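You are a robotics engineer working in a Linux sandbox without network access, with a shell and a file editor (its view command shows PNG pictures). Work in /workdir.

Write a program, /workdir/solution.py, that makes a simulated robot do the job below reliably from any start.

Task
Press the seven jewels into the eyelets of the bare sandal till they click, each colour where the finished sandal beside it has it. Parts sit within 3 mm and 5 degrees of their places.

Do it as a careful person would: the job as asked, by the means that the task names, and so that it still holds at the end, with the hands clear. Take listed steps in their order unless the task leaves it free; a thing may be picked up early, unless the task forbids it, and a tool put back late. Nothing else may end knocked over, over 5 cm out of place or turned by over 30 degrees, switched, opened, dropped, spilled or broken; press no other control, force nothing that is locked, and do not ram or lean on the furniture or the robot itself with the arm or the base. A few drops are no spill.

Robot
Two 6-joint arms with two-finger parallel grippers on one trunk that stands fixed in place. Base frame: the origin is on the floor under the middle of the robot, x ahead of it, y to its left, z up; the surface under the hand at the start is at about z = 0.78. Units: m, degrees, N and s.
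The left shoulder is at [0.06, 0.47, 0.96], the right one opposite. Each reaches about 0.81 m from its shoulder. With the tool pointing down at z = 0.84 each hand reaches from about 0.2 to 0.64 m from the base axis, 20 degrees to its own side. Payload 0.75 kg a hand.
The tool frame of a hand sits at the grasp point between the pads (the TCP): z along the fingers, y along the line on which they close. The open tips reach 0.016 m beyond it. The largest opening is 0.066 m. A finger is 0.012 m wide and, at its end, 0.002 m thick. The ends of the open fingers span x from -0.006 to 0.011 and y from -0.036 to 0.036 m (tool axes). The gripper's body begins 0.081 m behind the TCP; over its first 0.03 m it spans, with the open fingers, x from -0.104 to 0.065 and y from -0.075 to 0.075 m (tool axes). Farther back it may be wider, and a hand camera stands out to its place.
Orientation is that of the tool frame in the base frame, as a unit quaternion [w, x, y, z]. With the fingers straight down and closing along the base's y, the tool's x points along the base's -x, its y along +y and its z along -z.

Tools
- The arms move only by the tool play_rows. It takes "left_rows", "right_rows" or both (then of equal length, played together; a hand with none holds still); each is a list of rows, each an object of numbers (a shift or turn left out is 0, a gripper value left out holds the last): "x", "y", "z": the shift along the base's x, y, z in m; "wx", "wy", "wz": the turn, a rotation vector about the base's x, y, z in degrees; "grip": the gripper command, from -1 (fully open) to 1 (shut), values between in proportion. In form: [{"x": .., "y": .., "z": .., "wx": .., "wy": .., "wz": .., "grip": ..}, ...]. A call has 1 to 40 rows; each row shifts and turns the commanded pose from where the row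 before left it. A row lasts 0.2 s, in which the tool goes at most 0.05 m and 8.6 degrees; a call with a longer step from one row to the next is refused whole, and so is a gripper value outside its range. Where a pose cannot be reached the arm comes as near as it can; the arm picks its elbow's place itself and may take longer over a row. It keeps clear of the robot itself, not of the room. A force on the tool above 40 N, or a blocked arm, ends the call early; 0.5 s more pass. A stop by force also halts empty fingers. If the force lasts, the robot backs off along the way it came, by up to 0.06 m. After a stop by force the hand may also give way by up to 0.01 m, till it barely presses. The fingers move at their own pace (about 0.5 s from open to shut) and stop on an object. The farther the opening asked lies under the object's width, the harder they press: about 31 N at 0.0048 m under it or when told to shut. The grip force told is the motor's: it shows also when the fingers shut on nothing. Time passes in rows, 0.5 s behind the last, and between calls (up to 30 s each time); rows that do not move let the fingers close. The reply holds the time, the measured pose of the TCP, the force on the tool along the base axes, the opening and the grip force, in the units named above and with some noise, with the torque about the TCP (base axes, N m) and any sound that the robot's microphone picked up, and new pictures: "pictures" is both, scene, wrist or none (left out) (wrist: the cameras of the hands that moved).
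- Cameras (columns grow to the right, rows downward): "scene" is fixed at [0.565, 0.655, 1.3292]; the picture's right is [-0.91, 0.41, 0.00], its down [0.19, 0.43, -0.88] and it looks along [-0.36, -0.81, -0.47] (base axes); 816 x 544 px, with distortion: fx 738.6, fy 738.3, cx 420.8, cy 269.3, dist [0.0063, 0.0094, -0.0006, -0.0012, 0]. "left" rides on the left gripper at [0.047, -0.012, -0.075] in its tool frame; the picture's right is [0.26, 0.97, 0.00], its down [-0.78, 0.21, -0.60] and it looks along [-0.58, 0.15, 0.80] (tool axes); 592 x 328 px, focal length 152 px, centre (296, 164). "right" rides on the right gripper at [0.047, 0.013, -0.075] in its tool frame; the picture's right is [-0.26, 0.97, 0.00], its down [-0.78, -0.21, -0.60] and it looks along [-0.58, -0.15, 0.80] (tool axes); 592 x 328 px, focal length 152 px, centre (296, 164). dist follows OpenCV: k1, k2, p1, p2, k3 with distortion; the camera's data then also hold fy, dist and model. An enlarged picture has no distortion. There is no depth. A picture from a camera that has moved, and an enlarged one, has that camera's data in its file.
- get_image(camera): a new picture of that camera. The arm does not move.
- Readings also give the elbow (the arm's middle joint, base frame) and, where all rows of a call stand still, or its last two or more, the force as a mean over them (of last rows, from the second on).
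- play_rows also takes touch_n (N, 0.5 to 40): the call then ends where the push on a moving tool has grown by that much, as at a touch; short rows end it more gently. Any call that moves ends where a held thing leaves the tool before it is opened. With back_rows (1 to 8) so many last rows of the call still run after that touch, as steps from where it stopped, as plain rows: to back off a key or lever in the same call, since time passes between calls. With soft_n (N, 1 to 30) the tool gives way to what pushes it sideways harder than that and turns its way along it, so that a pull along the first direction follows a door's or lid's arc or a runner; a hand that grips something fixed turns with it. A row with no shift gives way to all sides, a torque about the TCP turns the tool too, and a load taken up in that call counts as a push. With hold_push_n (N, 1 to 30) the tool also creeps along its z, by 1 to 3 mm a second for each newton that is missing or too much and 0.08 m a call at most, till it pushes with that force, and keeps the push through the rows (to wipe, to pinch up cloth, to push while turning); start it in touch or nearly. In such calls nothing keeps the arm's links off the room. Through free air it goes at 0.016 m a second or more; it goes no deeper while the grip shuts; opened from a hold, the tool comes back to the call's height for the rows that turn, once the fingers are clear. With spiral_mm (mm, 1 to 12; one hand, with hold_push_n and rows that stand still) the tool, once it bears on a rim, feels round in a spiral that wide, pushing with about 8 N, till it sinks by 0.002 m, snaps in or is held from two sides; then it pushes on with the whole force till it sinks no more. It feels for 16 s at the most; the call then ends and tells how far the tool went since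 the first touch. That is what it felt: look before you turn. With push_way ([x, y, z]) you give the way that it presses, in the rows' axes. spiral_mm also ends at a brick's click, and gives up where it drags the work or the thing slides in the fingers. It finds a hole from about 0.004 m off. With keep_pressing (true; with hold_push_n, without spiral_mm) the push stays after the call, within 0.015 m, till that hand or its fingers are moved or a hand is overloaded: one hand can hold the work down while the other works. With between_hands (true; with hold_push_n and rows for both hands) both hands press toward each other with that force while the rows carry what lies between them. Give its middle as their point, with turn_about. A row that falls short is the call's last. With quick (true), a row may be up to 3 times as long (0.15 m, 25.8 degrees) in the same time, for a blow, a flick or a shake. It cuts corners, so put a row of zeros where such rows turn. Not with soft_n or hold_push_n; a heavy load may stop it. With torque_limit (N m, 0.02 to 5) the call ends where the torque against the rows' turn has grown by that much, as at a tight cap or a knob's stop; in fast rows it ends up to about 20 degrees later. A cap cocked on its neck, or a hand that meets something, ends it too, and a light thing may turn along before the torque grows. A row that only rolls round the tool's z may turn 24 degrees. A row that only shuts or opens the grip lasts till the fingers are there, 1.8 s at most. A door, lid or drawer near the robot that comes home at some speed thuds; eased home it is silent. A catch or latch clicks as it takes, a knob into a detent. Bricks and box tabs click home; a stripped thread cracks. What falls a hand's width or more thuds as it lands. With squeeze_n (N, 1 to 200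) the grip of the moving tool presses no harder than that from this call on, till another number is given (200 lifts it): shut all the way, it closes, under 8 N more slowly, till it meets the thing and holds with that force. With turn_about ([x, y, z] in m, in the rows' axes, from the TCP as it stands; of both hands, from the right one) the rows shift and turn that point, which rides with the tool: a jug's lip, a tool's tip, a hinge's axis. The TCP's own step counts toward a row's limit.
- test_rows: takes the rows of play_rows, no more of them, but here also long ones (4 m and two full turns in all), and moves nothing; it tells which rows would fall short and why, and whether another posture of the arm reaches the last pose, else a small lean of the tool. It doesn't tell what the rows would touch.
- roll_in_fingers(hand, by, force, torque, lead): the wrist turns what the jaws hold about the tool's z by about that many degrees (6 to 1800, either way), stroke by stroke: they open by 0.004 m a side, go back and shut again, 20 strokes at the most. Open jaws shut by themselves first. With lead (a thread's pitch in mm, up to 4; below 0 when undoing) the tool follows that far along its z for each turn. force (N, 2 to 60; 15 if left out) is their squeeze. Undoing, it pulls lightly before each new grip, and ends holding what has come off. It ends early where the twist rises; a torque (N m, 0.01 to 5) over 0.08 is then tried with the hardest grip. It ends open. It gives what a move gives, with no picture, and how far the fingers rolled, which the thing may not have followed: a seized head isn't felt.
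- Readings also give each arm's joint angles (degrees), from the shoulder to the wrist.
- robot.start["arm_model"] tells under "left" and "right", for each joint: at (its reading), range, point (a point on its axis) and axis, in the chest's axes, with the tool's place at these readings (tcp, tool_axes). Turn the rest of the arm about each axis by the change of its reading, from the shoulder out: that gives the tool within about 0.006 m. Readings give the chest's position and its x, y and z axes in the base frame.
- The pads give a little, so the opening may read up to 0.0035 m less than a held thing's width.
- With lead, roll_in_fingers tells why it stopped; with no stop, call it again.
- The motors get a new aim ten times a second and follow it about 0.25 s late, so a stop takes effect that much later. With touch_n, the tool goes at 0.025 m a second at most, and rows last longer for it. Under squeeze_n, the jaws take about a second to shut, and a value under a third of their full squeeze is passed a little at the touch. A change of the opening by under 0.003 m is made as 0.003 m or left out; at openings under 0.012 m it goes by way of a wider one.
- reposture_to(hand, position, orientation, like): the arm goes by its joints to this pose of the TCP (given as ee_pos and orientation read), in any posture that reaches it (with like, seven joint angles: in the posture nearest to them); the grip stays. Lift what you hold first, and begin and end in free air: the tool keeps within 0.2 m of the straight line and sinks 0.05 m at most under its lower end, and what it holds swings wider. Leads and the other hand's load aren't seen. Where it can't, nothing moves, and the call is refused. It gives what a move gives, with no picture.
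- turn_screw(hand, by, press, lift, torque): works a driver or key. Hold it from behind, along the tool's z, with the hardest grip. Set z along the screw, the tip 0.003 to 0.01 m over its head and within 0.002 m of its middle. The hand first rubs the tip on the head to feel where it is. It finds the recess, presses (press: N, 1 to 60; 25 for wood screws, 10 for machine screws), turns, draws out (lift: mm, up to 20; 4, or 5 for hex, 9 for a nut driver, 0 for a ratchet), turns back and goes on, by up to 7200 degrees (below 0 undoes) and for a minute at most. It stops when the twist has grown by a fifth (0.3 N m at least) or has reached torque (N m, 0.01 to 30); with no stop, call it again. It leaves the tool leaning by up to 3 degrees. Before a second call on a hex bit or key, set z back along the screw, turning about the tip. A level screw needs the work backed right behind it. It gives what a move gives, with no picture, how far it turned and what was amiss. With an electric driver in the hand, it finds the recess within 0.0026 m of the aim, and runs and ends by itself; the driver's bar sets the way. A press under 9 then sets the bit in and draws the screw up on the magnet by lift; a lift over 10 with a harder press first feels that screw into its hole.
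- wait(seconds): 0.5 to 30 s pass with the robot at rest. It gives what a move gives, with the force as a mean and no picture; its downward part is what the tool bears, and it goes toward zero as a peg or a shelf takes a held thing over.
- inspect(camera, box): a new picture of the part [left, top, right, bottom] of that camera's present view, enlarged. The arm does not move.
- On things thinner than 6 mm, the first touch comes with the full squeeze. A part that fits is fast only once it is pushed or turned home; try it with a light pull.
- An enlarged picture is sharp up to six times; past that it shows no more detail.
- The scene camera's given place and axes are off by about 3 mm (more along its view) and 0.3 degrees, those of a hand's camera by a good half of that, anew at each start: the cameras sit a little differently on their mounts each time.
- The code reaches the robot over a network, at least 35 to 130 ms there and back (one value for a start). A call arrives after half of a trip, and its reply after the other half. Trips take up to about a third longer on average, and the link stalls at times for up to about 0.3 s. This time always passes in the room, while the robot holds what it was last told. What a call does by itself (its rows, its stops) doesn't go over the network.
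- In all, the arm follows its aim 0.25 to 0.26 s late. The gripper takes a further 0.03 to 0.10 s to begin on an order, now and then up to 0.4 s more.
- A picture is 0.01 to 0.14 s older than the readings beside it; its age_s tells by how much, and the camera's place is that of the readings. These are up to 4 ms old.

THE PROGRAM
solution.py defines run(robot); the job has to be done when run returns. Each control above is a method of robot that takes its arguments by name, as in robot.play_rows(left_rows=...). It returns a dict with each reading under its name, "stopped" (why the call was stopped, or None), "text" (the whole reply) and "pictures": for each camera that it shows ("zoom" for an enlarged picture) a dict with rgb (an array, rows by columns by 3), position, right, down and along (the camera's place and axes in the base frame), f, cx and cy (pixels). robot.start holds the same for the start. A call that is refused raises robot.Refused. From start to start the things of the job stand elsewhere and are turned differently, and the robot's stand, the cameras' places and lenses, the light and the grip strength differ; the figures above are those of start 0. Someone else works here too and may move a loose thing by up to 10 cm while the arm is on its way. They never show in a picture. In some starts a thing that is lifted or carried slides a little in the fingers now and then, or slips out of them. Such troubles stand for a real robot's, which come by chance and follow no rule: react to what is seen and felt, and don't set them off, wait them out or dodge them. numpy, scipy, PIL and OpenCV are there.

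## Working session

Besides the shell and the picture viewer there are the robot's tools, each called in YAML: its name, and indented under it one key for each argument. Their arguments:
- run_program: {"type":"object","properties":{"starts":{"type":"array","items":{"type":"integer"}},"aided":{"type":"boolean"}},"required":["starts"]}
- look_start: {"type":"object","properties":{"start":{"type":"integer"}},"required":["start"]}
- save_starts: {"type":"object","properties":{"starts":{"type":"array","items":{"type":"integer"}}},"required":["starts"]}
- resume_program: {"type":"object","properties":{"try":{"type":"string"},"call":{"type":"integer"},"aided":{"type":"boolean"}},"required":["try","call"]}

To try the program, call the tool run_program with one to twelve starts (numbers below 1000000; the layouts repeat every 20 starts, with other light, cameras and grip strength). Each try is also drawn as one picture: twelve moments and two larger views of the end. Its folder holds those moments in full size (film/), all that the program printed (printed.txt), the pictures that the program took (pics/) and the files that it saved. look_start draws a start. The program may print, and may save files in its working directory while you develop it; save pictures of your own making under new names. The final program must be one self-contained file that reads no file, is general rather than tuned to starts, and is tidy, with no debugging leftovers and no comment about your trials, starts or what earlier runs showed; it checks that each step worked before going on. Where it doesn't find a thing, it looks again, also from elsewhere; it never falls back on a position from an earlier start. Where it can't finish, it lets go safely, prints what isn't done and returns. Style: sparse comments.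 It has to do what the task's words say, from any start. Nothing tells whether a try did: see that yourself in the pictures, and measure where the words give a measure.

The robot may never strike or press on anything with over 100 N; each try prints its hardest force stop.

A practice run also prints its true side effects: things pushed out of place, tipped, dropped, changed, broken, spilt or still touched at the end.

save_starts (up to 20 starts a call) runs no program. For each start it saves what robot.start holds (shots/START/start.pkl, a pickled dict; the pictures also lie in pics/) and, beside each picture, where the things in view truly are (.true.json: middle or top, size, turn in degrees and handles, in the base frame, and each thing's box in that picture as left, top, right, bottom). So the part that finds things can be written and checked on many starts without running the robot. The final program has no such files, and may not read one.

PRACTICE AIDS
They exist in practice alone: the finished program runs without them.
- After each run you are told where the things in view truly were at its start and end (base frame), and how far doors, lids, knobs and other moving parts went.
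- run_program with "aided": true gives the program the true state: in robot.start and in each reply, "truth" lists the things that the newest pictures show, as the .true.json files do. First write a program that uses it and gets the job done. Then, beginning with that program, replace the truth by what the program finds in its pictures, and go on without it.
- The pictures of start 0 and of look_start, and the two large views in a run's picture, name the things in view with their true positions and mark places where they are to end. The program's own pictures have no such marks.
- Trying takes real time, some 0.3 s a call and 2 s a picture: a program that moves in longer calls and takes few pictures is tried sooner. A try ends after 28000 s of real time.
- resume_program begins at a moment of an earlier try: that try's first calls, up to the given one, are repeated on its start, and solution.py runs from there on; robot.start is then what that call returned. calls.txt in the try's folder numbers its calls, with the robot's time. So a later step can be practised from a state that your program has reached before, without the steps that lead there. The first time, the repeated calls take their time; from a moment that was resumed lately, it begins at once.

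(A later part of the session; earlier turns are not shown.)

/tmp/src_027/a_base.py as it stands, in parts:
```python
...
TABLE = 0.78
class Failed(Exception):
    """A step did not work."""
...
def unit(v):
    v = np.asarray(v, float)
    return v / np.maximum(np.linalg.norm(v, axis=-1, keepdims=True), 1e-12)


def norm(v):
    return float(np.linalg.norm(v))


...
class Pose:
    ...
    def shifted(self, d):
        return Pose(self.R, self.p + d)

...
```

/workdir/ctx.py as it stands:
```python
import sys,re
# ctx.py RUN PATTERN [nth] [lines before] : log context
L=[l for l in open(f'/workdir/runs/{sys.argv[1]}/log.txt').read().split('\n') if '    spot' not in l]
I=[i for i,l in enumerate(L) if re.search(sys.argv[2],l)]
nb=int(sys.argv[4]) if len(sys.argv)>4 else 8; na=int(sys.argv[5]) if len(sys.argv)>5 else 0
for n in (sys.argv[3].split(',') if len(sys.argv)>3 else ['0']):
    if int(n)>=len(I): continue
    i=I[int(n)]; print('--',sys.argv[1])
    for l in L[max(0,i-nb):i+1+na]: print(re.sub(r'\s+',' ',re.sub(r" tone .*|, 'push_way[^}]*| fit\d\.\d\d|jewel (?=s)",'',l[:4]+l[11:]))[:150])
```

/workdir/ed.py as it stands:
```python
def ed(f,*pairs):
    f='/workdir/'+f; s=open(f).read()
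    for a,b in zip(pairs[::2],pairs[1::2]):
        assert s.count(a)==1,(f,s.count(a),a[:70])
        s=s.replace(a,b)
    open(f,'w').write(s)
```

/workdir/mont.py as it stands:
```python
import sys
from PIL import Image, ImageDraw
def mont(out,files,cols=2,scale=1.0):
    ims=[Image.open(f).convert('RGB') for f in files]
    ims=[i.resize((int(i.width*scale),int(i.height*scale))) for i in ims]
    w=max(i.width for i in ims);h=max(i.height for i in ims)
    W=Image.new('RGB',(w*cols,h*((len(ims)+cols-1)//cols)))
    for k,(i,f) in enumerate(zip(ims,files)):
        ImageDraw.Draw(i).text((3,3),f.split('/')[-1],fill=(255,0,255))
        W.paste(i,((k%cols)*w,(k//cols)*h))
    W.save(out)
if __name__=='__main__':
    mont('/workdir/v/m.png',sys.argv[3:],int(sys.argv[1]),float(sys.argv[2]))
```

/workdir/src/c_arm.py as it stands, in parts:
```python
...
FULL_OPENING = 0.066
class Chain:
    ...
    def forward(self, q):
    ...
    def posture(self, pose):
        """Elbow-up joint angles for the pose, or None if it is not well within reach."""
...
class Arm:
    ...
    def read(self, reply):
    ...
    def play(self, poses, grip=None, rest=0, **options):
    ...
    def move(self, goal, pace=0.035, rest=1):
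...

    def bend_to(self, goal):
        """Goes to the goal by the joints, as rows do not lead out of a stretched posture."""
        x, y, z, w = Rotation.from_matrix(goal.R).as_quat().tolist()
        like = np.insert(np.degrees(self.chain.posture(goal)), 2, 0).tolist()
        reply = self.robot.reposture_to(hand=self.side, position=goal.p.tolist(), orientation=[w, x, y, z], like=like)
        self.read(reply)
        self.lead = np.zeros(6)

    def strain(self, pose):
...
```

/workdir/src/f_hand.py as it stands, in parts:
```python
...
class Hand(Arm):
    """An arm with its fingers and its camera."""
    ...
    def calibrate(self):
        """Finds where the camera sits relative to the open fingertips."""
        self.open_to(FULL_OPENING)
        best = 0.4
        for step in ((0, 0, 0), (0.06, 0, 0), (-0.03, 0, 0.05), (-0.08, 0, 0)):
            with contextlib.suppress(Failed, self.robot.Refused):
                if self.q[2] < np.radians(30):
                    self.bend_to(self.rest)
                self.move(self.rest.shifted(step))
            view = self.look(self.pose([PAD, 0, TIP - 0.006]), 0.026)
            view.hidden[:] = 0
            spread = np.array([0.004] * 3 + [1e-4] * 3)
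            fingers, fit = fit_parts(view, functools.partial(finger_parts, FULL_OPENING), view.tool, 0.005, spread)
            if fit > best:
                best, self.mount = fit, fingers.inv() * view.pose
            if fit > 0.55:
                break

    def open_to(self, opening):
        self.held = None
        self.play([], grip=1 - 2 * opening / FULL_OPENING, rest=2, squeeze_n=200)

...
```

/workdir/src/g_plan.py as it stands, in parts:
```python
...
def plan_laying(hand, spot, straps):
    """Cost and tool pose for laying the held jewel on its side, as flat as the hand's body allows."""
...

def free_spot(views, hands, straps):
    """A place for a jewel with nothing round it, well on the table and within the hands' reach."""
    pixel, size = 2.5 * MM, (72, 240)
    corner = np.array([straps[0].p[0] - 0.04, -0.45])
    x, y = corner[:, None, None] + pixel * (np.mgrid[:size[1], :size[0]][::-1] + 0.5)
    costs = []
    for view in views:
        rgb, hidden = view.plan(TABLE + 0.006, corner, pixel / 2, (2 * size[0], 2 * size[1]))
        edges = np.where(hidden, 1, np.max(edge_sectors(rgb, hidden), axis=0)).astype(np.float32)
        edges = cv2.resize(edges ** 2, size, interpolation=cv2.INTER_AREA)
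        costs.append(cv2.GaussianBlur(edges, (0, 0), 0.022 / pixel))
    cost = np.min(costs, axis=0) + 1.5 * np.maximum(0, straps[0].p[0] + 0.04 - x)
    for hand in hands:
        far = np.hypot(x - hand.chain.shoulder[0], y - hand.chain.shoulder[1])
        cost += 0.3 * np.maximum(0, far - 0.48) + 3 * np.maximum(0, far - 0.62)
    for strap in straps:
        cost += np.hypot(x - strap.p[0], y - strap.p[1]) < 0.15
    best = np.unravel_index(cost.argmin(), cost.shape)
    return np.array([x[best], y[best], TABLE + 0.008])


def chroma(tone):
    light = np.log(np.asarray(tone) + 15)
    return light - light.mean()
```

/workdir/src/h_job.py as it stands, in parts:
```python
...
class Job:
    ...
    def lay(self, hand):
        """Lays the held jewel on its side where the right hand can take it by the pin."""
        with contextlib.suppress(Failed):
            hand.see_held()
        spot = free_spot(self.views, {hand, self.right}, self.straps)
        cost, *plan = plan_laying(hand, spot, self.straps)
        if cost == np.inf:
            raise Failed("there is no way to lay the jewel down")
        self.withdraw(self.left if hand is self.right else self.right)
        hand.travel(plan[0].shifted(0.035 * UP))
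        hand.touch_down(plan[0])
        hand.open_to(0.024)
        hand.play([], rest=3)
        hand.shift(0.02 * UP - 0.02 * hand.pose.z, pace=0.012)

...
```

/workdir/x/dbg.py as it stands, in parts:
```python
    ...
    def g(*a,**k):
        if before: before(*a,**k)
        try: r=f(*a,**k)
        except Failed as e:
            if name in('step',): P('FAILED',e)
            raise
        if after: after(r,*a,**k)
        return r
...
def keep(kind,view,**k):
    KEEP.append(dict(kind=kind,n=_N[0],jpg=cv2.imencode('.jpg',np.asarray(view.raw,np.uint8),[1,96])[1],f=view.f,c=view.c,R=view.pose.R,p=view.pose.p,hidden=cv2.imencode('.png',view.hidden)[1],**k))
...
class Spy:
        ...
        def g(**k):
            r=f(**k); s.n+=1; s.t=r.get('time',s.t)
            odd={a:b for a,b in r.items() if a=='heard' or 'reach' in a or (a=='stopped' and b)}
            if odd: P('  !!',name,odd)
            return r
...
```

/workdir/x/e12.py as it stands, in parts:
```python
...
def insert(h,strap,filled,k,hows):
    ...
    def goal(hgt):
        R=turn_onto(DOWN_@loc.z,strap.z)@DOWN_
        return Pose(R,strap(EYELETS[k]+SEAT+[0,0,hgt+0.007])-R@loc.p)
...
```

```bash
cd /workdir; python3 mont.py 2 1 runs/029_start116/film/00*.png runs/029_start116/film/01*.png; ls x; cat x/lib.py | head -30; cat build.py
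```

```text
_st.py
dbg.py
e10.py
e11.py
e12.py
e13.py
e14.py
e5.py
e6.py
e7.py
e8.py
e9.py
lib.py
short.py
import pickle,os
np.set_printoptions(precision=2,suppress=True,linewidth=200)
DOWN_=np.diag([-1.,1,-1])
LOG=[];_N=[0]
def save(): pickle.dump(LOG,open('log.pkl','wb'))
def note(view,items,text):
    im=np.ascontiguousarray(np.clip(view.raw,0,255).astype(np.uint8)).copy()
    for outline,pose in items:
        X,T,w=outline(pose.inv()(view.pose.p))
        for u in view.project(pose(X)): cv2.circle(im,(int((u[0]-.5)*16),int((u[1]-.5)*16)),9,(255,0,255),-1,cv2.LINE_AA,4)
    im[cv2.morphologyEx(view.hidden,cv2.MORPH_GRADIENT,np.ones((2,2)))>0]=(0,255,255)
    text='%d %s'%(_N[0],text)
    cv2.putText(im,text,(2,14),0,0.5,(0,0,0),3); cv2.putText(im,text,(2,14),0,0.5,(255,255,255),1)
    cv2.imwrite('n%03d.jpg'%_N[0],im[...,::-1],[1,90]); _N[0]+=1
def show(tag,h,r):
    extra={k:v for k,v in r.items() if not k.startswith(('left_','right_','chest','text','time','pictures','truth','stopped'))}
    print(tag,h.side,h.pose.p*1e3,'w',h.width,r[h.side+'_finger_force'],'F',h.force,r['stopped'],extra)
class Spy:
    def __init__(s,robot): s._r=robot; s.n=0; s.t=0; s.last=robot.start
    def __getattr__(s,name):
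        f=getattr(s._r,name)
        if name in('start','Refused'): return f
        def g(**k):
            r=f(**k); s.n+=1; s.t=r.get('time',s.t); s.last=r
            odd={a:b for a,b in r.items() if a=='heard' or 'reach' in a or (a=='stopped' and b)}
            if odd: print('   !!',s.n,name,odd)
            return r
        return g
import glob,sys
s=''.join(open(f).read() for f in sorted(glob.glob('/workdir/src/*.py')) if len(sys.argv)<2 or 'z_' not in f)
if len(sys.argv)>1: s+='\n\n'+open('/workdir/x/lib.py').read()+''.join('\n\n'+open(f).read() for f in sys.argv[1:])
compile(s,'solution','exec')
open('/workdir/solution.py','w').write(s)
```

View /workdir/v/m.png

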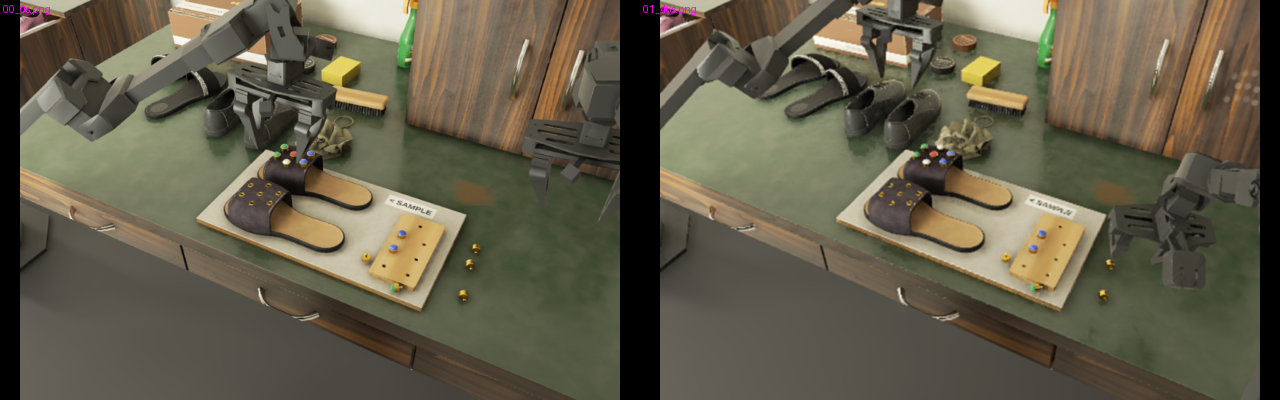

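```bash
cd /workdir; cat > x/e15.py <<'E'
def run(robot):
    h=Hand(robot,'left',[])
    print(np.degrees(h.q), np.degrees(h.chain.posture(h.rest)), h.rest.p)
    h.open_to(FULL_OPENING)
    x, y, z, w = Rotation.from_matrix(h.rest.R).as_quat().tolist()
    like = np.insert(np.degrees(h.chain.posture(h.rest)), 2, 0).tolist()
    print(like,[w,x,y,z])
    r=robot.reposture_to(hand='left', position=h.rest.p.tolist(), orientation=[w, x, y, z], like=like)
    print([l for l in r['text'].split('\n') if not l.startswith(('right','chest'))])
    h.read(r)
    print(np.degrees(h.q),h.pose.p,h.pose.R)
    r=robot.play_rows(left_rows=[{},{}])
    print([l for l in r['text'].split('\n') if not l.startswith(('right','chest'))])
    try: h.move(h.rest)
    except Failed as e: print(e)
    print(np.degrees(h.q),h.pose.p)
E
python3 build.py x/e15.py
```

```text
(no output)
```

run_program:
  starts: [116]

```text
start 116: the program ran to its end; ended at 6 s after 4 calls; force stops 0; side effects: none; picture: runs/030_start116/film.png
truly, at the start (base frame, m): red jewel middle [0.373, -0.283, 0.788], turned 26.0 degrees; white jewel middle [0.365, -0.106, 0.802], turned 71.0 degrees; white jewel middle [0.444, -0.273, 0.788], turned 26.0 degrees; green jewel middle [0.329, -0.18, 0.8], turned 32.0 degrees; green jewel middle [0.487, -0.271, 0.788], turned 14.0 degrees; blue jewel middle [0.4, -0.143, 0.807], turned -90.0 degrees; blue jewel middle [0.44, -0.143, 0.807], turned -90.0 degrees; bare sandal middle [0.378, 0.07, 0.822], turned 90.0 degrees; sandal board middle [0.44, 0.0, 0.792], turned -90.0 degrees; finished sandal middle [0.502, 0.07, 0.829], turned 90.0 degrees; right bench drawer middle [0.456, -0.487, 0.662], slid to 0.0 (shut 0.0, open 0.33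); middle bench drawer middle [0.456, 0.02, 0.662], slid to 0.0 (shut 0.0, open 0.33)
truly, at the end (base frame, m): red jewel middle [0.373, -0.283, 0.788], turned 26.0 degrees; white jewel middle [0.365, -0.106, 0.802], turned 71.0 degrees; white jewel middle [0.444, -0.273, 0.788], turned 26.0 degrees; green jewel middle [0.329, -0.18, 0.8], turned 32.0 degrees; green jewel middle [0.487, -0.271, 0.788], turned 14.0 degrees; blue jewel middle [0.4, -0.143, 0.807], turned -90.0 degrees; blue jewel middle [0.44, -0.143, 0.807], turned -90.0 degrees; finished sandal middle [0.502, 0.07, 0.829], turned 90.0 degrees; bare sandal middle [0.378, 0.07, 0.822], turned 90.0 degrees; olive duster middle [0.656, 0.134, 0.793], its own corners [[0.718, 0.196, 0.781], [0.599, 0.175, 0.782], [0.599, 0.105, 0.782], [0.72, 0.099, 0.782]], 36% lying open; sandal board middle [0.44, 0.0, 0.792], turned -90.0 degrees; school shoe middle [0.671, 0.275, 0.815], turned 4.0 degrees; school shoe middle [0.669, 0.385, 0.815], turned 4.0 degrees; tie of the olive duster middle [0.755, 0.13, 0.782]; right bench drawer middle [0.456, -0.487, 0.662], slid to 0.0 (shut 0.0, open 0.33); middle bench drawer middle [0.456, 0.02, 0.662], slid to 0.0 (shut 0.0, open 0.33)
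truly, parts that move: right bench drawer slides from 0 (shut) to 330 (open) mm: 0 at the start, 0 to 0 on the way, 0 at the end; middle bench drawer slides from 0 (shut) to 330 (open) mm: 0 at the start, 0 to 0 on the way, 0 at the end
[ 64.53  51.24   9.27   0.09 120.29  64.19] [ 27.45  -8.12 114.67   0.03  73.48  27.4 ] [0.33 0.33 0.98]
[27.449890415147816, -8.11828247475253, 0.0, 114.67260504836078, 0.025317915025816616, 73.47878699520064, 27.396648117680474] [0.0, 0.0, 1.0, 0.0]
['time: 3.8', 'left_ee_pos: [0.4734, 0.1549, 1.0405]', 'left_orientation: [-0.031, 0.001, 0.999, 0.023]', 'left_contact_force: [-4.2, 3.7, -1.8]', 'left_moment: [0.13, 0.2, 0.04]', 'left_gripper_width: 0.066', 'left_finger_force: 0.0', 'left_joint angles: [37.3, 56.1, 0.0, 1.2, 0.1, 127.0, 37.2]', 'left_elbow: [0.285, 0.299, 1.0778]']
[ 37.31  56.12   1.23   0.1  127.04  37.2 ] [0.47 0.15 1.04] [[-1.    0.   -0.06]
 [ 0.    1.    0.05]
 [ 0.06  0.05 -1.  ]]
['time: 5.3', 'left_ee_pos: [0.4734, 0.1548, 1.0403]', 'left_orientation: [-0.031, 0.001, 0.999, 0.023]', 'left_contact_force: [-4.1, 3.5, -3.0]', 'left_mean force: [-4.32, 3.56, -1.61]', 'left_moment: [0.14, 0.2, -0.03]', 'left_gripper_width: 0.066', 'left_finger_force: 0.2', 'left_joint angles: [37.3, 56.1, 0.0, 1.2, 0.1, 127.0, 37.2]', 'left_elbow: [0.285, 0.299, 1.0778]', "left joints allow a turn about the tool's z of: [0.0, 0.0]", 'stops so far: 1', 'stopped in row 2 (left hand): the arm was blocked; the commanded pose is now the measured one']
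[ 37.32  56.13   1.24   0.1  127.03  37.21] [0.47 0.15 1.04]
```

```bash
cd /workdir; cat > x/e15.py <<'E'
def run(robot):
    robot=Spy(robot)
    h=Hand(robot,'left',[])
    qs=np.radians(np.arange(0,25,.5)); d=[]
    for a in qs:
        q=h.q.copy(); q[2]=a; p=h.chain.forward(q)[0]; d.append(norm(h.chain.points[4]*0+p.p-0.2*p.z-h.chain.shoulder))
    print('straight at',np.degrees(qs[np.argmax(d)]), h.chain.points)
    def go(s,n=4):
        out=unit(h.pose.p-0.2*h.pose.z-h.chain.shoulder)
        h.play([h.pose.shifted(out*s*k/n) for k in range(n+1)],rest=2)
        print(s,np.degrees(h.q),h.pose.p)
    go(0.005); go(0.01); go(-0.02); go(-0.03)
    if h.q[2]<0.3:
        go(0.03); go(-0.05,1); go(-0.03)
E
python3 build.py x/e15.py
```

```text
(no output)
```

run_program:
  starts: [116]

```text
start 116: the program ran to its end; ended at 11 s after 7 calls; force stops 0; side effects: none; picture: runs/031_start116/film.png
truly, at the start (base frame, m): red jewel middle [0.373, -0.283, 0.788], turned 26.0 degrees; white jewel middle [0.365, -0.106, 0.802], turned 71.0 degrees; white jewel middle [0.444, -0.273, 0.788], turned 26.0 degrees; green jewel middle [0.329, -0.18, 0.8], turned 32.0 degrees; green jewel middle [0.487, -0.271, 0.788], turned 14.0 degrees; blue jewel middle [0.4, -0.143, 0.807], turned -90.0 degrees; blue jewel middle [0.44, -0.143, 0.807], turned -90.0 degrees; bare sandal middle [0.378, 0.07, 0.822], turned 90.0 degrees; sandal board middle [0.44, 0.0, 0.792], turned -90.0 degrees; finished sandal middle [0.502, 0.07, 0.829], turned 90.0 degrees; right bench drawer middle [0.456, -0.487, 0.662], slid to 0.0 (shut 0.0, open 0.33); middle bench drawer middle [0.456, 0.02, 0.662], slid to 0.0 (shut 0.0, open 0.33)
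truly, at the end (base frame, m): red jewel middle [0.373, -0.283, 0.788], turned 26.0 degrees; white jewel middle [0.365, -0.106, 0.802], turned 71.0 degrees; white jewel middle [0.444, -0.273, 0.788], turned 26.0 degrees; green jewel middle [0.329, -0.18, 0.8], turned 32.0 degrees; green jewel middle [0.487, -0.271, 0.788], turned 14.0 degrees; blue jewel middle [0.4, -0.143, 0.807], turned -90.0 degrees; blue jewel middle [0.44, -0.143, 0.807], turned -90.0 degrees; bare sandal middle [0.378, 0.07, 0.822], turned 90.0 degrees; sandal board middle [0.44, 0.0, 0.792], turned -90.0 degrees; finished sandal middle [0.502, 0.07, 0.829], turned 90.0 degrees; right bench drawer middle [0.456, -0.487, 0.662], slid to 0.0 (shut 0.0, open 0.33); middle bench drawer middle [0.456, 0.02, 0.662], slid to 0.0 (shut 0.0, open 0.33)
truly, parts that move: right bench drawer slides from 0 (shut) to 330 (open) mm: 0 at the start, 0 to 0 on the way, 0 at the end; middle bench drawer slides from 0 (shut) to 330 (open) mm: 0 at the start, 0 to 0 on the way, 0 at the end
straight at 11.5 [[ 0.06  0.47  0.91]
 [ 0.06  0.47  0.96]
 [ 0.18  0.23  1.1 ]
 [ 0.25  0.07  1.2 ]
 [ 0.29 -0.01  1.25]
 [ 0.29 -0.01  1.14]]
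   !! 1 play_rows {'left hand out of reach, approached as far as the arm can': 'row 3 (row 3: the arm is stretched; short by 0.004 m and 0.0 degrees)'}
0.005 [ 64.53  51.96   7.47   0.11 120.98  64.2 ] [ 0.29 -0.01  1.05]
   !! 2 play_rows {'left hand out of reach, approached as far as the arm can': 'row 3 (row 3: the arm is stretched; short by 0.005 m and 0.0 degrees)'}
0.01 [ 64.52  51.98   7.49   0.16 120.99  64.2 ] [ 0.29 -0.01  1.05]
-0.02 [ 64.51  55.11   1.9    0.19 124.68  64.15] [ 0.29 -0.    1.05]
-0.03 [ 64.51  55.15   1.87   0.19 124.68  64.15] [ 0.29 -0.    1.05]
0.03 [ 64.5   55.18   1.77   0.21 124.66  64.15] [ 0.29 -0.01  1.05]
-0.05 [ 64.52  55.18   1.77   0.15 124.66  64.15] [ 0.29 -0.01  1.05]
-0.03 [ 64.52  55.22   1.7    0.15 124.68  64.15] [ 0.29 -0.01  1.05]
```

```bash
cd /workdir; python3 - <<'E'
import pickle,numpy as np
np.set_printoptions(precision=1,suppress=True,linewidth=200)
for run in('029','027'):
    K=pickle.load(open(f'/workdir/runs/{run}_start116/keep.pkl','rb'))
    M=[k for k in K if k['kind']=='move' and k['side']=='left']
    i=max(i for i,k in enumerate(M) if np.degrees(k['q0'][2])<11)
    for k in M[max(0,i-3):i+2]:
        print(k['by'],np.degrees(k['q0']),np.degrees(k['goal']),np.degrees(k['q']),k['way'][:3]*1e3,np.degrees(k['way'][3:]),k['F'])
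    print()
E
sed -n 80,95p runs/029_start116/log.txt | cut -c1-260
```

```text
take [ 38.8  55.1   2.1   1.6 125.9  37.9] [ 43.   99.3 -48.3  34.8  91.8  55.3] [ 38.8  54.9   3.6   3.4 125.3  37.8] [ -29.1 -173.9 -135.6] [-46.9  -5.7   4.6] [ 3.8 -2.4  0.2]
take [ 38.8  54.9   3.6   3.4 125.3  37.8] [ 43.5  99.5 -47.7  34.5  90.9  55.1] [ 38.8  54.6   1.9   4.8 126.   37.6] [ -27.4 -174.6 -135.9] [-46.1  -6.7   6.2] [-2.7  2.3 -0.9]
shift [ 38.8  54.6   1.9   4.8 126.   37.6] [ 36.1  57.5  -8.7  11.6 136.1  39.9] [ 37.9  46.8  10.9   4.6 125.   36.6] [ 6.7  2.9 39.3] [0. 0. 0.] [ 0.5 -1.  -3.1]
travel [ 37.9  46.8  10.9   4.6 125.   36.6] [ 27.4  -8.1 114.7   0.   73.5  27.4] [ 31.  -11.3 116.5  -5.9  71.8  32.6] [-119.3  179.2 -103.3] [ 4.4 -9.6  3.8] [ 7.4 -4.4  2. ]
hand_over [ 30.7 -11.4 116.6  -5.9  71.8  32.3] [37.6 24.7 86.5 55.1 48.9  6.5] [39.4 24.1 87.8 51.4 43.9  5.9] [  94.  -296.9  -17.4] [-49.7   1.7  -0.9] [-7.1  6.2  0.3]

travel [ 52.3  61.    4.8   2.6 124.7  50.9] [ 27.5  93.9 -92.2   0.7 178.3  28.1] [ 52.1  60.8   5.    2.6 124.6  50.6] [-47.3 282.4   0.3] [ -5.2 -13.5   3.1] [-4.8  5.2 -8.6]
hand_over [ 52.1  60.7   4.8   2.5 124.7  50.6] [ 39.8  99.3 -67.8  37.1 109.   64.9] [ 51.9  60.5   3.9   3.3 125.1  50.3] [ 21.6 -10.4  -8.2] [-52.3 -11.2   8.5] [ 4.  -4.6  3.5]
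shift [ 51.9  60.5   3.9   3.3 125.1  50.3] [ 49.6  56.1   7.5   8.6 127.8  50.1] [ 51.1  56.3   7.5   3.  126.4  49.3] [ 9.1 -2.9 38.8] [0. 0. 0.] [-3.5  3.9 -7.7]
travel [ 51.1  56.3   7.5   3.  126.4  49.3] [ 27.4  -8.1 114.7   0.   73.5  27.4] [ 30.7 -10.5 115.3  -5.1  73.   31.8] [-47.7 266.7 -32.8] [ -4.2 -13.6   3.7] [ 6.8 -4.7  2.3]
hand_over [ 30.7 -10.5 115.4  -5.2  73.   31.8] [38.8 21.4 92.5 59.7 45.   2.4] [40.  20.7 94.2 56.6 40.5  1.3] [  75.9 -293.3  -17.3] [-51.4   0.1   0.3] [-6.8  6.2  0.4]

  68   84.2   !! play_rows {'left hand out of reach, approached as far as the arm can': 'row 3 (row 3: joint 3, 5 at its end (1 is at the shoulder); short by 0.006 m and 2.0 degrees)'}
  69   85.2   !! play_rows {'left hand out of reach, approached as far as the arm can': 'row 2 (row 2: joint 3, 5 at its end (1 is at the shoulder); short by 0.006 m and 1.0 degrees)'}
  69   85.2   !! far off left [ -26.1 -169.6 -131. ] F [ 3.8 -2.4  0.2]
  70   85.2   n24 jewel s0.87 fit0.91 at [429.4 -49.6 896. ] tilt 49 local [  -3.9 -179.1  156. ] [ 0.13  0.72 -0.68] tone [245. 246. 236.]
  71   86.8   !! play_rows {'left hand out of reach, approached as far as the arm can': 'row 3 (row 3: joint 3, 5 at its end (1 is at the shoulder); short by 0.005 m and 1.0 degrees)'}
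  72   87.8   !! play_rows {'left hand out of reach, approached as far as the arm can': 'row 2 (row 2: joint 3, 5 at its end (1 is at the shoulder); short by 0.004 m and 1.0 degrees)'}
  72   87.8   !! far off left [ -23.8 -173.  -146.7] F [-2.7  2.3 -0.9]
  73   87.8   n25 jewel s0.91 fit0.94 at [429.2 -50.5 895.4] tilt 49 local [ -11.4 -172.   171.2] [ 0.13  0.7  -0.71] tone [241. 242. 233.]
  73   87.8   misfit 119.81 blocked
  73   87.8 FAILED something is in the fingers' way
  73   87.8 BACK_OFF
  74   90.0   !! far off left [ 14.5 -14.1   7.9] F [ 0.5 -1.  -3.1]
  74   90.0 HAND_OVER
  75   90.0   n26 jewel s0.80 fit0.81 at [436.1 -39.3 906.3] tilt 49 local [15.2 -0.8 14.6] [ 0.98 -0.01  0.18] tone [232. 228. 212.]
  78   96.3   n27 jewel s0.81 fit0.82 at [433.9 -39.1 908.2] tilt 50 local [15.3 -0.7 14.6] [ 0.98 -0.    0.18] tone [222. 218. 199.]
  81  101.0   n28 jewel s0.86 fit0.90 at [408.9 -35.9 885.3] tilt 46 local [ 11.6  14.8 103.4] [ 0.04 -0.06 -1.  ] tone [244. 246. 239.]
```

```bash
cd /workdir; cat > x/e15.py <<'E'
def run(robot):
    robot=Spy(robot)
    h=Hand(robot,'left',[])
    q=h.q.copy(); a=q.copy(); a[4]=h.chain.range[4,1]
    b=a+np.radians([0,-15,30,0,0,0])
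    h.play([h.chain.forward(x)[0] for x in np.linspace(q,a,4)],rest=1)
    print(np.degrees(h.q),h.pose.p)
    h.play([h.chain.forward(x)[0] for x in np.linspace(a,b,8)],rest=1)
    print(np.degrees(h.q),h.pose.p)
    try: h.move(h.rest)
    except Failed as e: print(e)
    print(np.degrees(h.q),h.pose.p)
E
python3 build.py x/e15.py
```

```text
(no output)
```

run_program:
  starts: [116]

```text
start 116: the program ran to its end; ended at 7 s after 3 calls; force stops 0; side effects: none; picture: runs/032_start116/film.png
truly, at the start (base frame, m): red jewel middle [0.373, -0.283, 0.788], turned 26.0 degrees; white jewel middle [0.365, -0.106, 0.802], turned 71.0 degrees; white jewel middle [0.444, -0.273, 0.788], turned 26.0 degrees; green jewel middle [0.329, -0.18, 0.8], turned 32.0 degrees; green jewel middle [0.487, -0.271, 0.788], turned 14.0 degrees; blue jewel middle [0.4, -0.143, 0.807], turned -90.0 degrees; blue jewel middle [0.44, -0.143, 0.807], turned -90.0 degrees; bare sandal middle [0.378, 0.07, 0.822], turned 90.0 degrees; sandal board middle [0.44, 0.0, 0.792], turned -90.0 degrees; finished sandal middle [0.502, 0.07, 0.829], turned 90.0 degrees; right bench drawer middle [0.456, -0.487, 0.662], slid to 0.0 (shut 0.0, open 0.33); middle bench drawer middle [0.456, 0.02, 0.662], slid to 0.0 (shut 0.0, open 0.33)
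truly, at the end (base frame, m): red jewel middle [0.373, -0.283, 0.788], turned 26.0 degrees; white jewel middle [0.365, -0.106, 0.802], turned 71.0 degrees; white jewel middle [0.444, -0.273, 0.788], turned 26.0 degrees; green jewel middle [0.329, -0.18, 0.8], turned 32.0 degrees; green jewel middle [0.487, -0.271, 0.788], turned 14.0 degrees; blue jewel middle [0.4, -0.143, 0.807], turned -90.0 degrees; blue jewel middle [0.44, -0.143, 0.807], turned -90.0 degrees; bare sandal middle [0.378, 0.07, 0.822], turned 90.0 degrees; finished sandal middle [0.502, 0.07, 0.829], turned 90.0 degrees; right bench drawer middle [0.456, -0.487, 0.662], slid to 0.0 (shut 0.0, open 0.33); school shoe middle [0.669, 0.385, 0.815], turned 4.0 degrees; left bench drawer middle [0.456, 0.527, 0.662], slid to 0.0 (shut 0.0, open 0.33); school shoe middle [0.671, 0.275, 0.815], turned 4.0 degrees; sandal board middle [0.44, 0.0, 0.792], turned -90.0 degrees; olive duster middle [0.656, 0.134, 0.793], its own corners [[0.718, 0.196, 0.781], [0.599, 0.175, 0.782], [0.599, 0.105, 0.782], [0.72, 0.099, 0.782]], 36% lying open
truly, parts that move: right bench drawer slides from 0 (shut) to 330 (open) mm: 0 at the start, 0 to 0 on the way, 0 at the end; middle bench drawer slides from 0 (shut) to 330 (open) mm: 0 at the start, 0 to 0 on the way, 0 at the end; left bench drawer slides from 0 (shut) to 330 (open) mm: 0 at the start, 0 to 0 on the way, 0 at the end
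[ 64.53  51.98   9.27   0.28 124.56  64.29] [0.28 0.   1.04]
[ 64.54  36.4   40.09   0.29 124.8   64.5 ] [0.25 0.07 1.05]
[ 26.23  -9.62 113.88   0.44  75.71  25.77] [0.33 0.34 0.99]
```

```bash
cd /workdir; python3 ly.py 029; python3 pr.py 029 | cut -c1-200; python3 sm.py 029; grep -c "'pop'" runs/029*/log.txt | tr '\n' ' '; grep -n "def stone_tones" -A14 src/*.py; grep -n "tone" src/d_jewel.py
```

```text
13 r:cup138(t180) lay105>89@20 | r:cup-42(t0) lay75>75@11
111 r:cup114(t91) lay90>82@14 | r:cup-42(t3) lay75>81@16 | r:cup72(t89) lay90>91@9 | r:cup138(t165) lay105>81@13
115 r:cup138(t180) lay105>88@4 | r:cup-42(t4) lay75>77@4 | r:cup138(t180) lay105>93@5
116 r:cup-42(t4) lay70>76@14 | r:cup138(t180) lay105>85@14 | r:cup-42(t4) lay75>75@16 | r:cup-104(t97) lay90>90@6 | l:cup-18(t51) ? | l:cup-18(t51) ? | l:cup-18(t51) ? | l:cup-18(t51) ? | l:cup-18(t51) ? | l:cup-18(t51) ? | l:cup-18(t51) ? | l:cup-18(t51) ? | l:cup-18(t51) ? | l:cup-18(t51) ? | l:cup-18(t51) ? | l:cup-18(t51) ? | l:cup-18(t51) ? | l:cup-18(t51) ? | l:cup-18(t51) ? | l:cup-18(t51) ? | l:cup-18(t51) ? | l:cup-18(t51) ? | l:cup-18(t51) ? | l:cup-18(t51) ? | l:cup-18(t51) ?
126 r:cup138(t180) lay105>91@22 | r:cup-42(t0) lay75>82@27 | r:pin137(t180) lay105>90@19
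130 r:cup123(t122) lay95>81@7 | r:cup30(t0) lay65>94@20 | r:cup-158(t141) lay120>157@6 | r:cup126(t126) lay100>90@9
131 r:cup114(t91) lay90>83@14 | r:cup-42(t0) lay75>88@15 | r:cup84(t86) lay90>84@14 | r:cup72(t90) lay90>92@10 | r:cup138(t166) lay105>80@9 | r:cup90(t88) lay90>85@14
300 r:cup90(t89) lay90>89@2 | r:cup84(t91) lay90>92@5 | r:cup-42(t0) lay75>86@2 | r:cup-54(t50) lay80>82@6
301 r:cup-42(t0) lay75>77@16 | r:cup-42(t0) lay75>83@17 | r:cup-42(t0) lay75>86@17 | r:cup-42(t4) lay75>77@17 | r:cup84(t92) lay90>90@1
302 r:cup-42(t0) lay75>91@10 | r:cup-90(t91) lay90>92@10 | l:cup96(t92) lay80>83@13 | r:cup-120(t146) lay90>88@4
303 r:cup-42(t0) lay75>93@5 | r:cup88(t89) lay90>- | r:cup30(t0) lay65>103@6
306 r:cup-42(t0) lay75>80@23 | r:cup138(t180) lay105>92@20 | r:cup138(t180) lay105>93@20
029_start111 rad11  0.0 rad0  0.0±0.4 tan0  0.0±0.2 z0 2.6 held 11.4 1:0/15 2:5/18 2:7/18 2:3/18 2:5/15 2:3/18- 1:0/17
029_start115 rad11 -0.2 rad0  0.1±0.4 tan0  0.3±0.6 z0 1.8 held 12.0 1:0/16 2:5/18- 2:3/17- 2:7/17- 2:6/18- 2:6/17 2:6/16-
029_start116 rad11  0.1 rad0  0.4±0.3 tan0 -0.4±0.6 z0 2.6 held 11.5 2:8/18 1:0/11- 2:4/16- 2:9/19 2:6/16 2:5/17- 2:9/18
029_start126 rad11 -0.1 rad0  0.2±0.3 tan0 -0.1±0.6 z0 1.2 held 12.7 2:4/17 1:0/15 2:3/20 2:1/19 1:0/14 2:3/19 2:2/19
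029_start13/ rad11 -0.0 rad0  0.4±0.5 tan0 -0.3±0.4 z0 2.4 held 11.6 1:0/15 1:0/15 1:0/15 1:0/16 2:1/20 1:0/17 1:0/13-
029_start130 rad11  0.1 rad0  0.6±1.4 tan0  0.1±0.4 z0 1.5 held 12.8 2:2/19 2:3/18 0:0/0- 1:0/16 1:0/15 1:0/15 1:0/11 2:2/19
029_start131 rad11  0.1 rad0  0.8±1.4 tan0  0.1±0.5 z0 2.3 held 11.4 2:4/15- 2:4/16- 2:5/15 2:4/16- 2:4/19 1:0/12- 0:0/0- 3:5/19-
029_start300 rad11 -0.1 rad0  0.1±0.4 tan0 -0.5±0.5 z0 3.0 held 11.9 1:0/15 0:0/0- 1:0/11 1:0/13 1:0/17 1:0/12 1:0/18 1:0/16
029_start301 rad11 -0.1 rad0  0.1±0.4 tan0  0.1±0.4 z0 2.3 held 11.4 2:4/22 1:0/15 2:7/19- 2:4/17 1:0/14 1:0/16 3:8/18
029_start302 rad11 -0.2 rad0  0.3±0.4 tan0 -0.1±0.5 z0 2.0 held 11.0 1:0/15 1:0/15 2:4/19 1:0/15 1:0/12 2:4/19 1:0/13
029_start303 rad11  0.0 rad0  0.2±0.3 tan0 -0.2±0.3 z0 2.0 held 11.8 1:0/17 2:1/22 1:0/17 1:0/18 1:0/17 1:0/17
029_start306 rad11  0.0 rad0  0.0±0.6 tan0  0.1±0.3 z0 2.0 held 12.1 2:7/16 1:0/15 0:0/0- 2:5/18 1:0/13 2:4/19 2:2/17 1:0/14
FETCH  | no more jewels are to be found | 303
HAND_OVER l:cup | something is in the fingers' way | 116
LAY  | the right arm was stopped  | 303
LAY  | there is no way to lay the jewel down | 116x18
PICK  | that is no loose jewel | 303x4
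PICK  | the jewel is not where it was | 111 303x10
PICK r:cup | the jewel lies otherwise than it seemed | 116
PICK r:cup<70 | the jewel lies otherwise than it seemed | 130x2
PICK r:cup>125 | something is in the fingers' way | 130
PICK r:cup>125 | the jewel lies otherwise than it seemed | 126
PICK r:pin | something is in the fingers' way | 116 130 131x2 302x2
PICK r:pin | the fingers did not close on the jewel | 115 302
PICK r:pin | the jewel is not where it was | 115 126 301 302 306
SET_JEWEL  | the hand came down beside the eyelet | 130 131 300 306
{'STUDY_SANDALS': 12, 'FETCH': 162, 'PICK': 161, 'PICK r:pin': 96, 'HAND_OVER': 85, 'HAND_OVER l:cup': 84, 'SET_JEWEL': 106, 'PICK r:cup>125': 13, 'LAY': 66, 'PICK r:cup<70': 23, 'REVIEW': 27, 'PRESS_WITH_TIPS': 15, 'FINISH': 12, 'PICK r:cup': 15, 'PULL_OUT': 1, 'PULL_OUT l:cup': 1, 'PICK r:pin>125': 1, 'PICK l:cup': 1}
runs/029_start111/log.txt:0 runs/029_start115/log.txt:0 runs/029_start116/log.txt:0 runs/029_start126/log.txt:0 runs/029_start13/log.txt:0 runs/029_start130/log.txt:0 runs/029_start131/log.txt:0 runs/029_start300/log.txt:0 runs/029_start301/log.txt:0 runs/029_start302/log.txt:0 runs/029_start303/log.txt:0 runs/029_start306/log.txt:0 src/e_strap.py:102:def stone_tones(view, strap):
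src/e_strap.py-103-    top = np.vstack([circle(SEAT + 7 * MM * UP, r * MM, 12)[0] for r in (1.5, 3, 4.5)])
src/e_strap.py-104-    return [np.median(view.sample(view.project(strap(spot + top))), axis=0) for spot in EYELETS]
5:# Radius and height of a jewel from the pin's tip to the stone's top, about the middle of its brass cup.
47:    """What the lines of sight through these points meet first: 0 nothing, 1 brass, 2 the stone."""
72:        brass, stone = (faces == 1) * 1.0, (faces == 2) * 1.0
73:        around = cv2.dilate(brass + stone, np.ones((7, 7))) - brass + stone
91:    edges = edge_sectors(near.rgb, hidden, ratio_tones)
108:    """A jewel's pose as one picture shows it, with how well it fits and its stone's tone."""
113:        near.tones = ratio_tones
121:        stone = seen & (faces == 2)
122:        self.tone = np.median(rgb[stone], axis=0) if stone.sum() > 40 else None
130:    cup, stone = seen & (faces == 1), seen & (faces == 2)
134:    wrong = max(0.3 * pale, 1.5 * pale - 0.4 * cup.sum() - 0.15 * stone.sum())
135:    wrong += np.clip(2 * brass[stone] - 0.6, 0, 1).sum()
137:    return wrong / max(cup.sum() + stone.sum(), 1)
```

```bash
cd /workdir; cat > tn.py <<'E'
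import glob,re,numpy as np,sys
def c0(t):
    l=np.log(np.asarray(t,float)+15); return l-l.mean()
def mk(k):
    def f(t):
        c=c0(t); return c/np.hypot(np.linalg.norm(c),k)
    return f
G=[0,1,1,2,2,3,3]
for name,f in (('old',c0),('0.2',mk(.2)),('0.3',mk(.3)),('0.4',mk(.4))):
    same=[];diff=[];own=[];oth=[]
    for d in glob.glob('runs/02[2-9]*/log.txt'):
        L=open(d).read().split('\n'); T=None
        for i,l in enumerate(L):
            if ' tones ' in l and T is None:
                T=[f(t) for t in eval(l.split('tones')[1])]
                for a in range(7):
                    for b in range(a): (same if G[a]==G[b] else diff).append(np.linalg.norm(T[a]-T[b]))
            if 'SET_JEWEL' in l and T:
                m=re.search(r'tone \[([^\]]*)\]',L[i+1])
                if m:
                    t=f(list(map(float,m[1].split()))); g=np.array([np.linalg.norm(t-o) for o in T]); k=G[g.argmin()]
                    own.append(g.min()); oth.append(min(x for x,j in zip(g,G) if j!=k)-g.min())
    print(name,'same max',np.round(np.sort(same)[-4:],2),'diff min',np.round(np.sort(diff)[:4],2),'own max',np.round(np.sort(own)[-4:],2),'margin min',np.round(np.sort(oth)[:4],2),len(own))
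E
python3 tn.py
```

```text
old same max [0.08 0.13 0.14 0.36] diff min [0.31 0.31 0.32 0.32] own max [0.53 0.54 0.55 0.6 ] margin min [0.06 0.11 0.14 0.15] 422
0.2 same max [0.07 0.08 0.09 0.22] diff min [0.6  0.6  0.66 0.67] own max [0.28 0.29 0.3  0.4 ] margin min [0.46 0.47 0.48 0.49] 422
0.3 same max [0.08 0.08 0.11 0.23] diff min [0.65 0.66 0.68 0.69] own max [0.27 0.3  0.3  0.39] margin min [0.51 0.53 0.54 0.55] 422
0.4 same max [0.07 0.08 0.12 0.24] diff min [0.6  0.61 0.62 0.62] own max [0.27 0.3  0.31 0.39] margin min [0.37 0.44 0.48 0.51] 422
```

```bash
cd /workdir; python3 - <<'E'
from ed import ed
ed('src/c_arm.py',
'''    def bend_to(self, goal):
        """Goes to the goal by the joints, as rows do not lead out of a stretched posture."""
        x, y, z, w = Rotation.from_matrix(goal.R).as_quat().tolist()
        like = np.insert(np.degrees(self.chain.posture(goal)), 2, 0).tolist()
        reply = self.robot.reposture_to(hand=self.side, position=goal.p.tolist(), orientation=[w, x, y, z], like=like)
        self.read(reply)
        self.lead = np.zeros(6)
''','''    def bend_elbow(self):
        """Leads out of a stretched posture: with the wrist at its stop, only the elbow can pitch the tool farther."""
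        cocked = np.r_[self.q[:4], self.chain.range[4, 1], self.q[5]]
        track = [*np.linspace(self.q, cocked, 5), *np.linspace(cocked, cocked + np.radians([0, -15, 30, 0, 0, 0]), 8)]
        self.play([self.chain.forward(q)[0] for q in track], rest=1)
''')
ed('src/f_hand.py',
'''            with contextlib.suppress(Failed, self.robot.Refused):
                if self.q[2] < np.radians(30):
                    self.bend_to(self.rest)
''','''            if self.q[2] < np.radians(18):
                self.bend_elbow()
            with contextlib.suppress(Failed):
''')
ed('src/g_plan.py',
'''def free_spot(views, hands, straps):
    """A place for a jewel with nothing round it, well on the table and within the hands' reach."""''',
'''def free_spots(views, hands, straps):
    """Yields places for a jewel with nothing round them, well on the table and within reach, the best first."""''',
'''    best = np.unravel_index(cost.argmin(), cost.shape)
    return np.array([x[best], y[best], TABLE + 0.008])
''','''    for _ in range(12):
        best = np.unravel_index(cost.argmin(), cost.shape)
        yield np.array([x[best], y[best], TABLE + 0.008])
        cost[np.hypot(x - x[best], y - y[best]) < 0.04] = np.inf
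''',
'''def chroma(tone):
    light = np.log(np.asarray(tone) + 15)
    return light - light.mean()
''','''def chroma(tone):
    """A stone's colour, whatever its brightness and however much glare pales it."""
    light = np.log(np.asarray(tone) + 15)
    light -= light.mean()
    return light / np.hypot(norm(light), 0.3)
''')
ed('src/h_job.py',
'''        spot = free_spot(self.views, {hand, self.right}, self.straps)
        cost, *plan = plan_laying(hand, spot, self.straps)
        if cost == np.inf:
            raise Failed("there is no way to lay the jewel down")
''','''        for spot in free_spots(self.views, {hand, self.right}, self.straps):
            cost, *plan = plan_laying(hand, spot, self.straps)
            if cost < np.inf:
                break
        else:
            raise Failed("there is no way to lay the jewel down")
''','''< 0.25]''','''< 0.45]''')
E
grep -n "PULL_OUT" runs/029*/log.txt; python3 fv.py 029 "PICK r:pin" "not where" 2>&1 | tail -3; sed -n 1,30p fv.py
```

```text
runs/029_start116/log.txt:257: 233  323.3 PULL_OUT
5
exec(open('/workdir/dev.py').read())
import re
# fv.py RUN STEP MSG [per run] [skip] [back]: the last jewel picture(s) before such failures
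run,step,msg=sys.argv[1:4]; per=int(sys.argv[4]) if len(sys.argv)>4 else 1; skip=int(sys.argv[5]) if len(sys.argv)>5 else 0; back=[int(b) for b in sys.argv[6].split(',')] if len(sys.argv)>6 else [1]
ims=[]
for d in sorted(glob.glob(f'/workdir/runs/{run}*'),key=lambda d:int(d.split('start')[1])):
    cur='';ns=[];got=[]
    for l in open(d+'/log.txt'):
        m=re.match(r'\s*\d+\s+[\d.]+ ([A-Z_]{3,})',l)
        if m and m[1] not in('FAILED','BACK_OFF','SEEK_STRAP'): cur=m[1]
        if ' take ' in l: w=l.split(); cur=cur.split()[0]+' '+w[3][0]+':'+w[4]+' '+w[5]
        m=re.search(r' n(\d+) (jewel|strap|no jewel)',l)
        if m: ns.append(int(m[1]))
        if 'FAILED' in l and re.search(step,cur) and msg in l: got.append([ns[-b] for b in back])
    for g in got[skip:skip+per]:
        for n in g:
            im=cv2.imread(d+'/n%03d.jpg'%n)[:,96:496,::-1]; ims.append(label(im,'start'+d.split('start')[1]+' n%d'%n,320))
ims=ims[:15]; sheet(ims,min(5,len(ims)) if len(back)!=2 else 4,0.66); print(len(ims))
```

```bash
cd /workdir; python3 fv.py 029 "PICK r:pin" "not where" 1 0 3,2,1; for s in 115 126 301 302 306; do python3 ctx.py 029_start$s 'FAILED the jewel is not where' 0 7 0 | cut -c1-150; done
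```

```text
15
-- 029_start115
 353 n134 s0.82 at [ 368.4 -344. 784.9] tilt 91 local [21.8 -0.4 32.1] [ 1. -0.01 0.08]
 355 n135 s0.88 at [ 368.8 -343.7 785.7] tilt 90 local [17.9 -1. 18.2] [1. 0.01 0.08]
 357 n136 s0.86 at [ 368.6 -343.8 786. ] tilt 90 local [20. -1.2 11.4] [ 1. -0.01 0.08]
 357 misfit 0.69 
 358 gap 4.2
 360 n137 s-0.24 at [ 370. -349.5 791. ] tilt 73 local [12.4 2.8 6.6] [ 0.98 -0.03 -0.19]
 361 n138 s-0.72 at [ 356.3 -349.6 787.7] tilt 101 local [ 5.3 -9.2 9.1] [ 0.88 -0.37 0.28]
 361 FAILED the jewel is not where it was
-- 029_start126
 505 PICK right
 508 n189 s0.76 at [ 413.2 -318.3 776.4] tilt 86 local [-37.7 -2.5 136.4] [-0.5 0.86 -0.06]
 509 n190 board s0.13 [442.8 44. 776.4] [ 0.18 0.05 -5.45]
 509 plan cost 13 tight 0 walls []
 510 take right pin 102 skew -0 open 15 tilt 16 want [17.5 -0. 13.1] q [ 15. 20. 126. 26. 26. 113.]
 513 n191 s-0.52 at [ 411.2 -341.1 776.2] tilt 67 local [ 4.5 10.7 45.7] [ 0.98 -0.12 -0.14]
 514 n192 s-0.21 at [ 410.5 -351.5 777.8] tilt 36 local [-4.1 15.2 41.6] [ 0.49 0.5 -0.71]
 514 FAILED the jewel is not where it was
-- 029_start301
 209 PICK right
 212 n79 s0.82 at [ 367.1 -360. 780. ] tilt 91 local [-20.9 -1.6 132. ] [ 0.52 -0.86 0.01]
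 213 n80 board s0.23 [373.3 -0.6 778. ] [ 0.16 -0.17 0.98]
 213 plan cost 9 tight 0 walls []
 214 take right pin 102 skew 0 open 15 tilt 11 want [17.5 0. 13.1] q [ 25. 24. 115. -8. 51. -28.]
 217 n81 s-0.51 at [ 367. -335.7 782.9] tilt 72 local [ 4.4 11.2 46.7] [ 0.9 0.4 -0.15]
 218 n82 s-0.18 at [ 368.9 -325.2 780.2] tilt 67 local [-5.9 15. 47.4] [ 0.98 -0.06 -0.2 ]
 218 FAILED the jewel is not where it was
-- 029_start302
 95 PICK right
 98 n37 s0.84 at [ 433.8 -154.6 781.1] tilt 90 local [-19.5 7.3 123.9] [ 0.05 1. -0.01]
 99 n38 board s0.74 [463.3 105.9 797. ] [0.77 0.86 5.2 ]
 99 plan cost 10 tight 0 walls [(26, 7)]
 100 take right pin 102 skew 0 open 15 tilt 12 want [17.5 0. 13.1] q [ 34. 35. 94. 15. 46. 111.]
 103 n39 s-0.69 at [ 418. -134.3 776.2] tilt 90 local [ 43.8 -13.7 62.3] [0.98 0. 0.2 ]
 104 n40 s-0.11 at [ 447.8 -183.7 784.5] tilt 61 local [-4.4 13.4 43.4] [ 0.85 0.43 -0.32]
 104 FAILED the jewel is not where it was
-- 029_start306
 18 PICK right
 21 n7 s0.78 at [458.7 -51. 791.2] tilt 92 local [-22.1 1.5 113.4] [-0.37 0.91 0.17]
 22 n8 board s0.82 [450.5 40. 793.5] [-0.3 0.76 -4.82]
 22 plan cost 8 tight 0 walls [(24, 8)]
 23 take right pin 102 skew 0 open 15 tilt 10 want [17.5 0. 13.1] q [ 44. 46. 69. 5. 56. 155.]
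 26 n9 s-0.39 at [460.9 -73.9 788.5] tilt 61 local [ 5. 11. 53.8] [ 0.93 0.17 -0.34]
 27 n10 s0.16 at [423. -49.3 789.9] tilt 87 local [ 13. -33.5 53.3] [-0.44 0.89 -0.13]
 27 FAILED the jewel is not where it was
```

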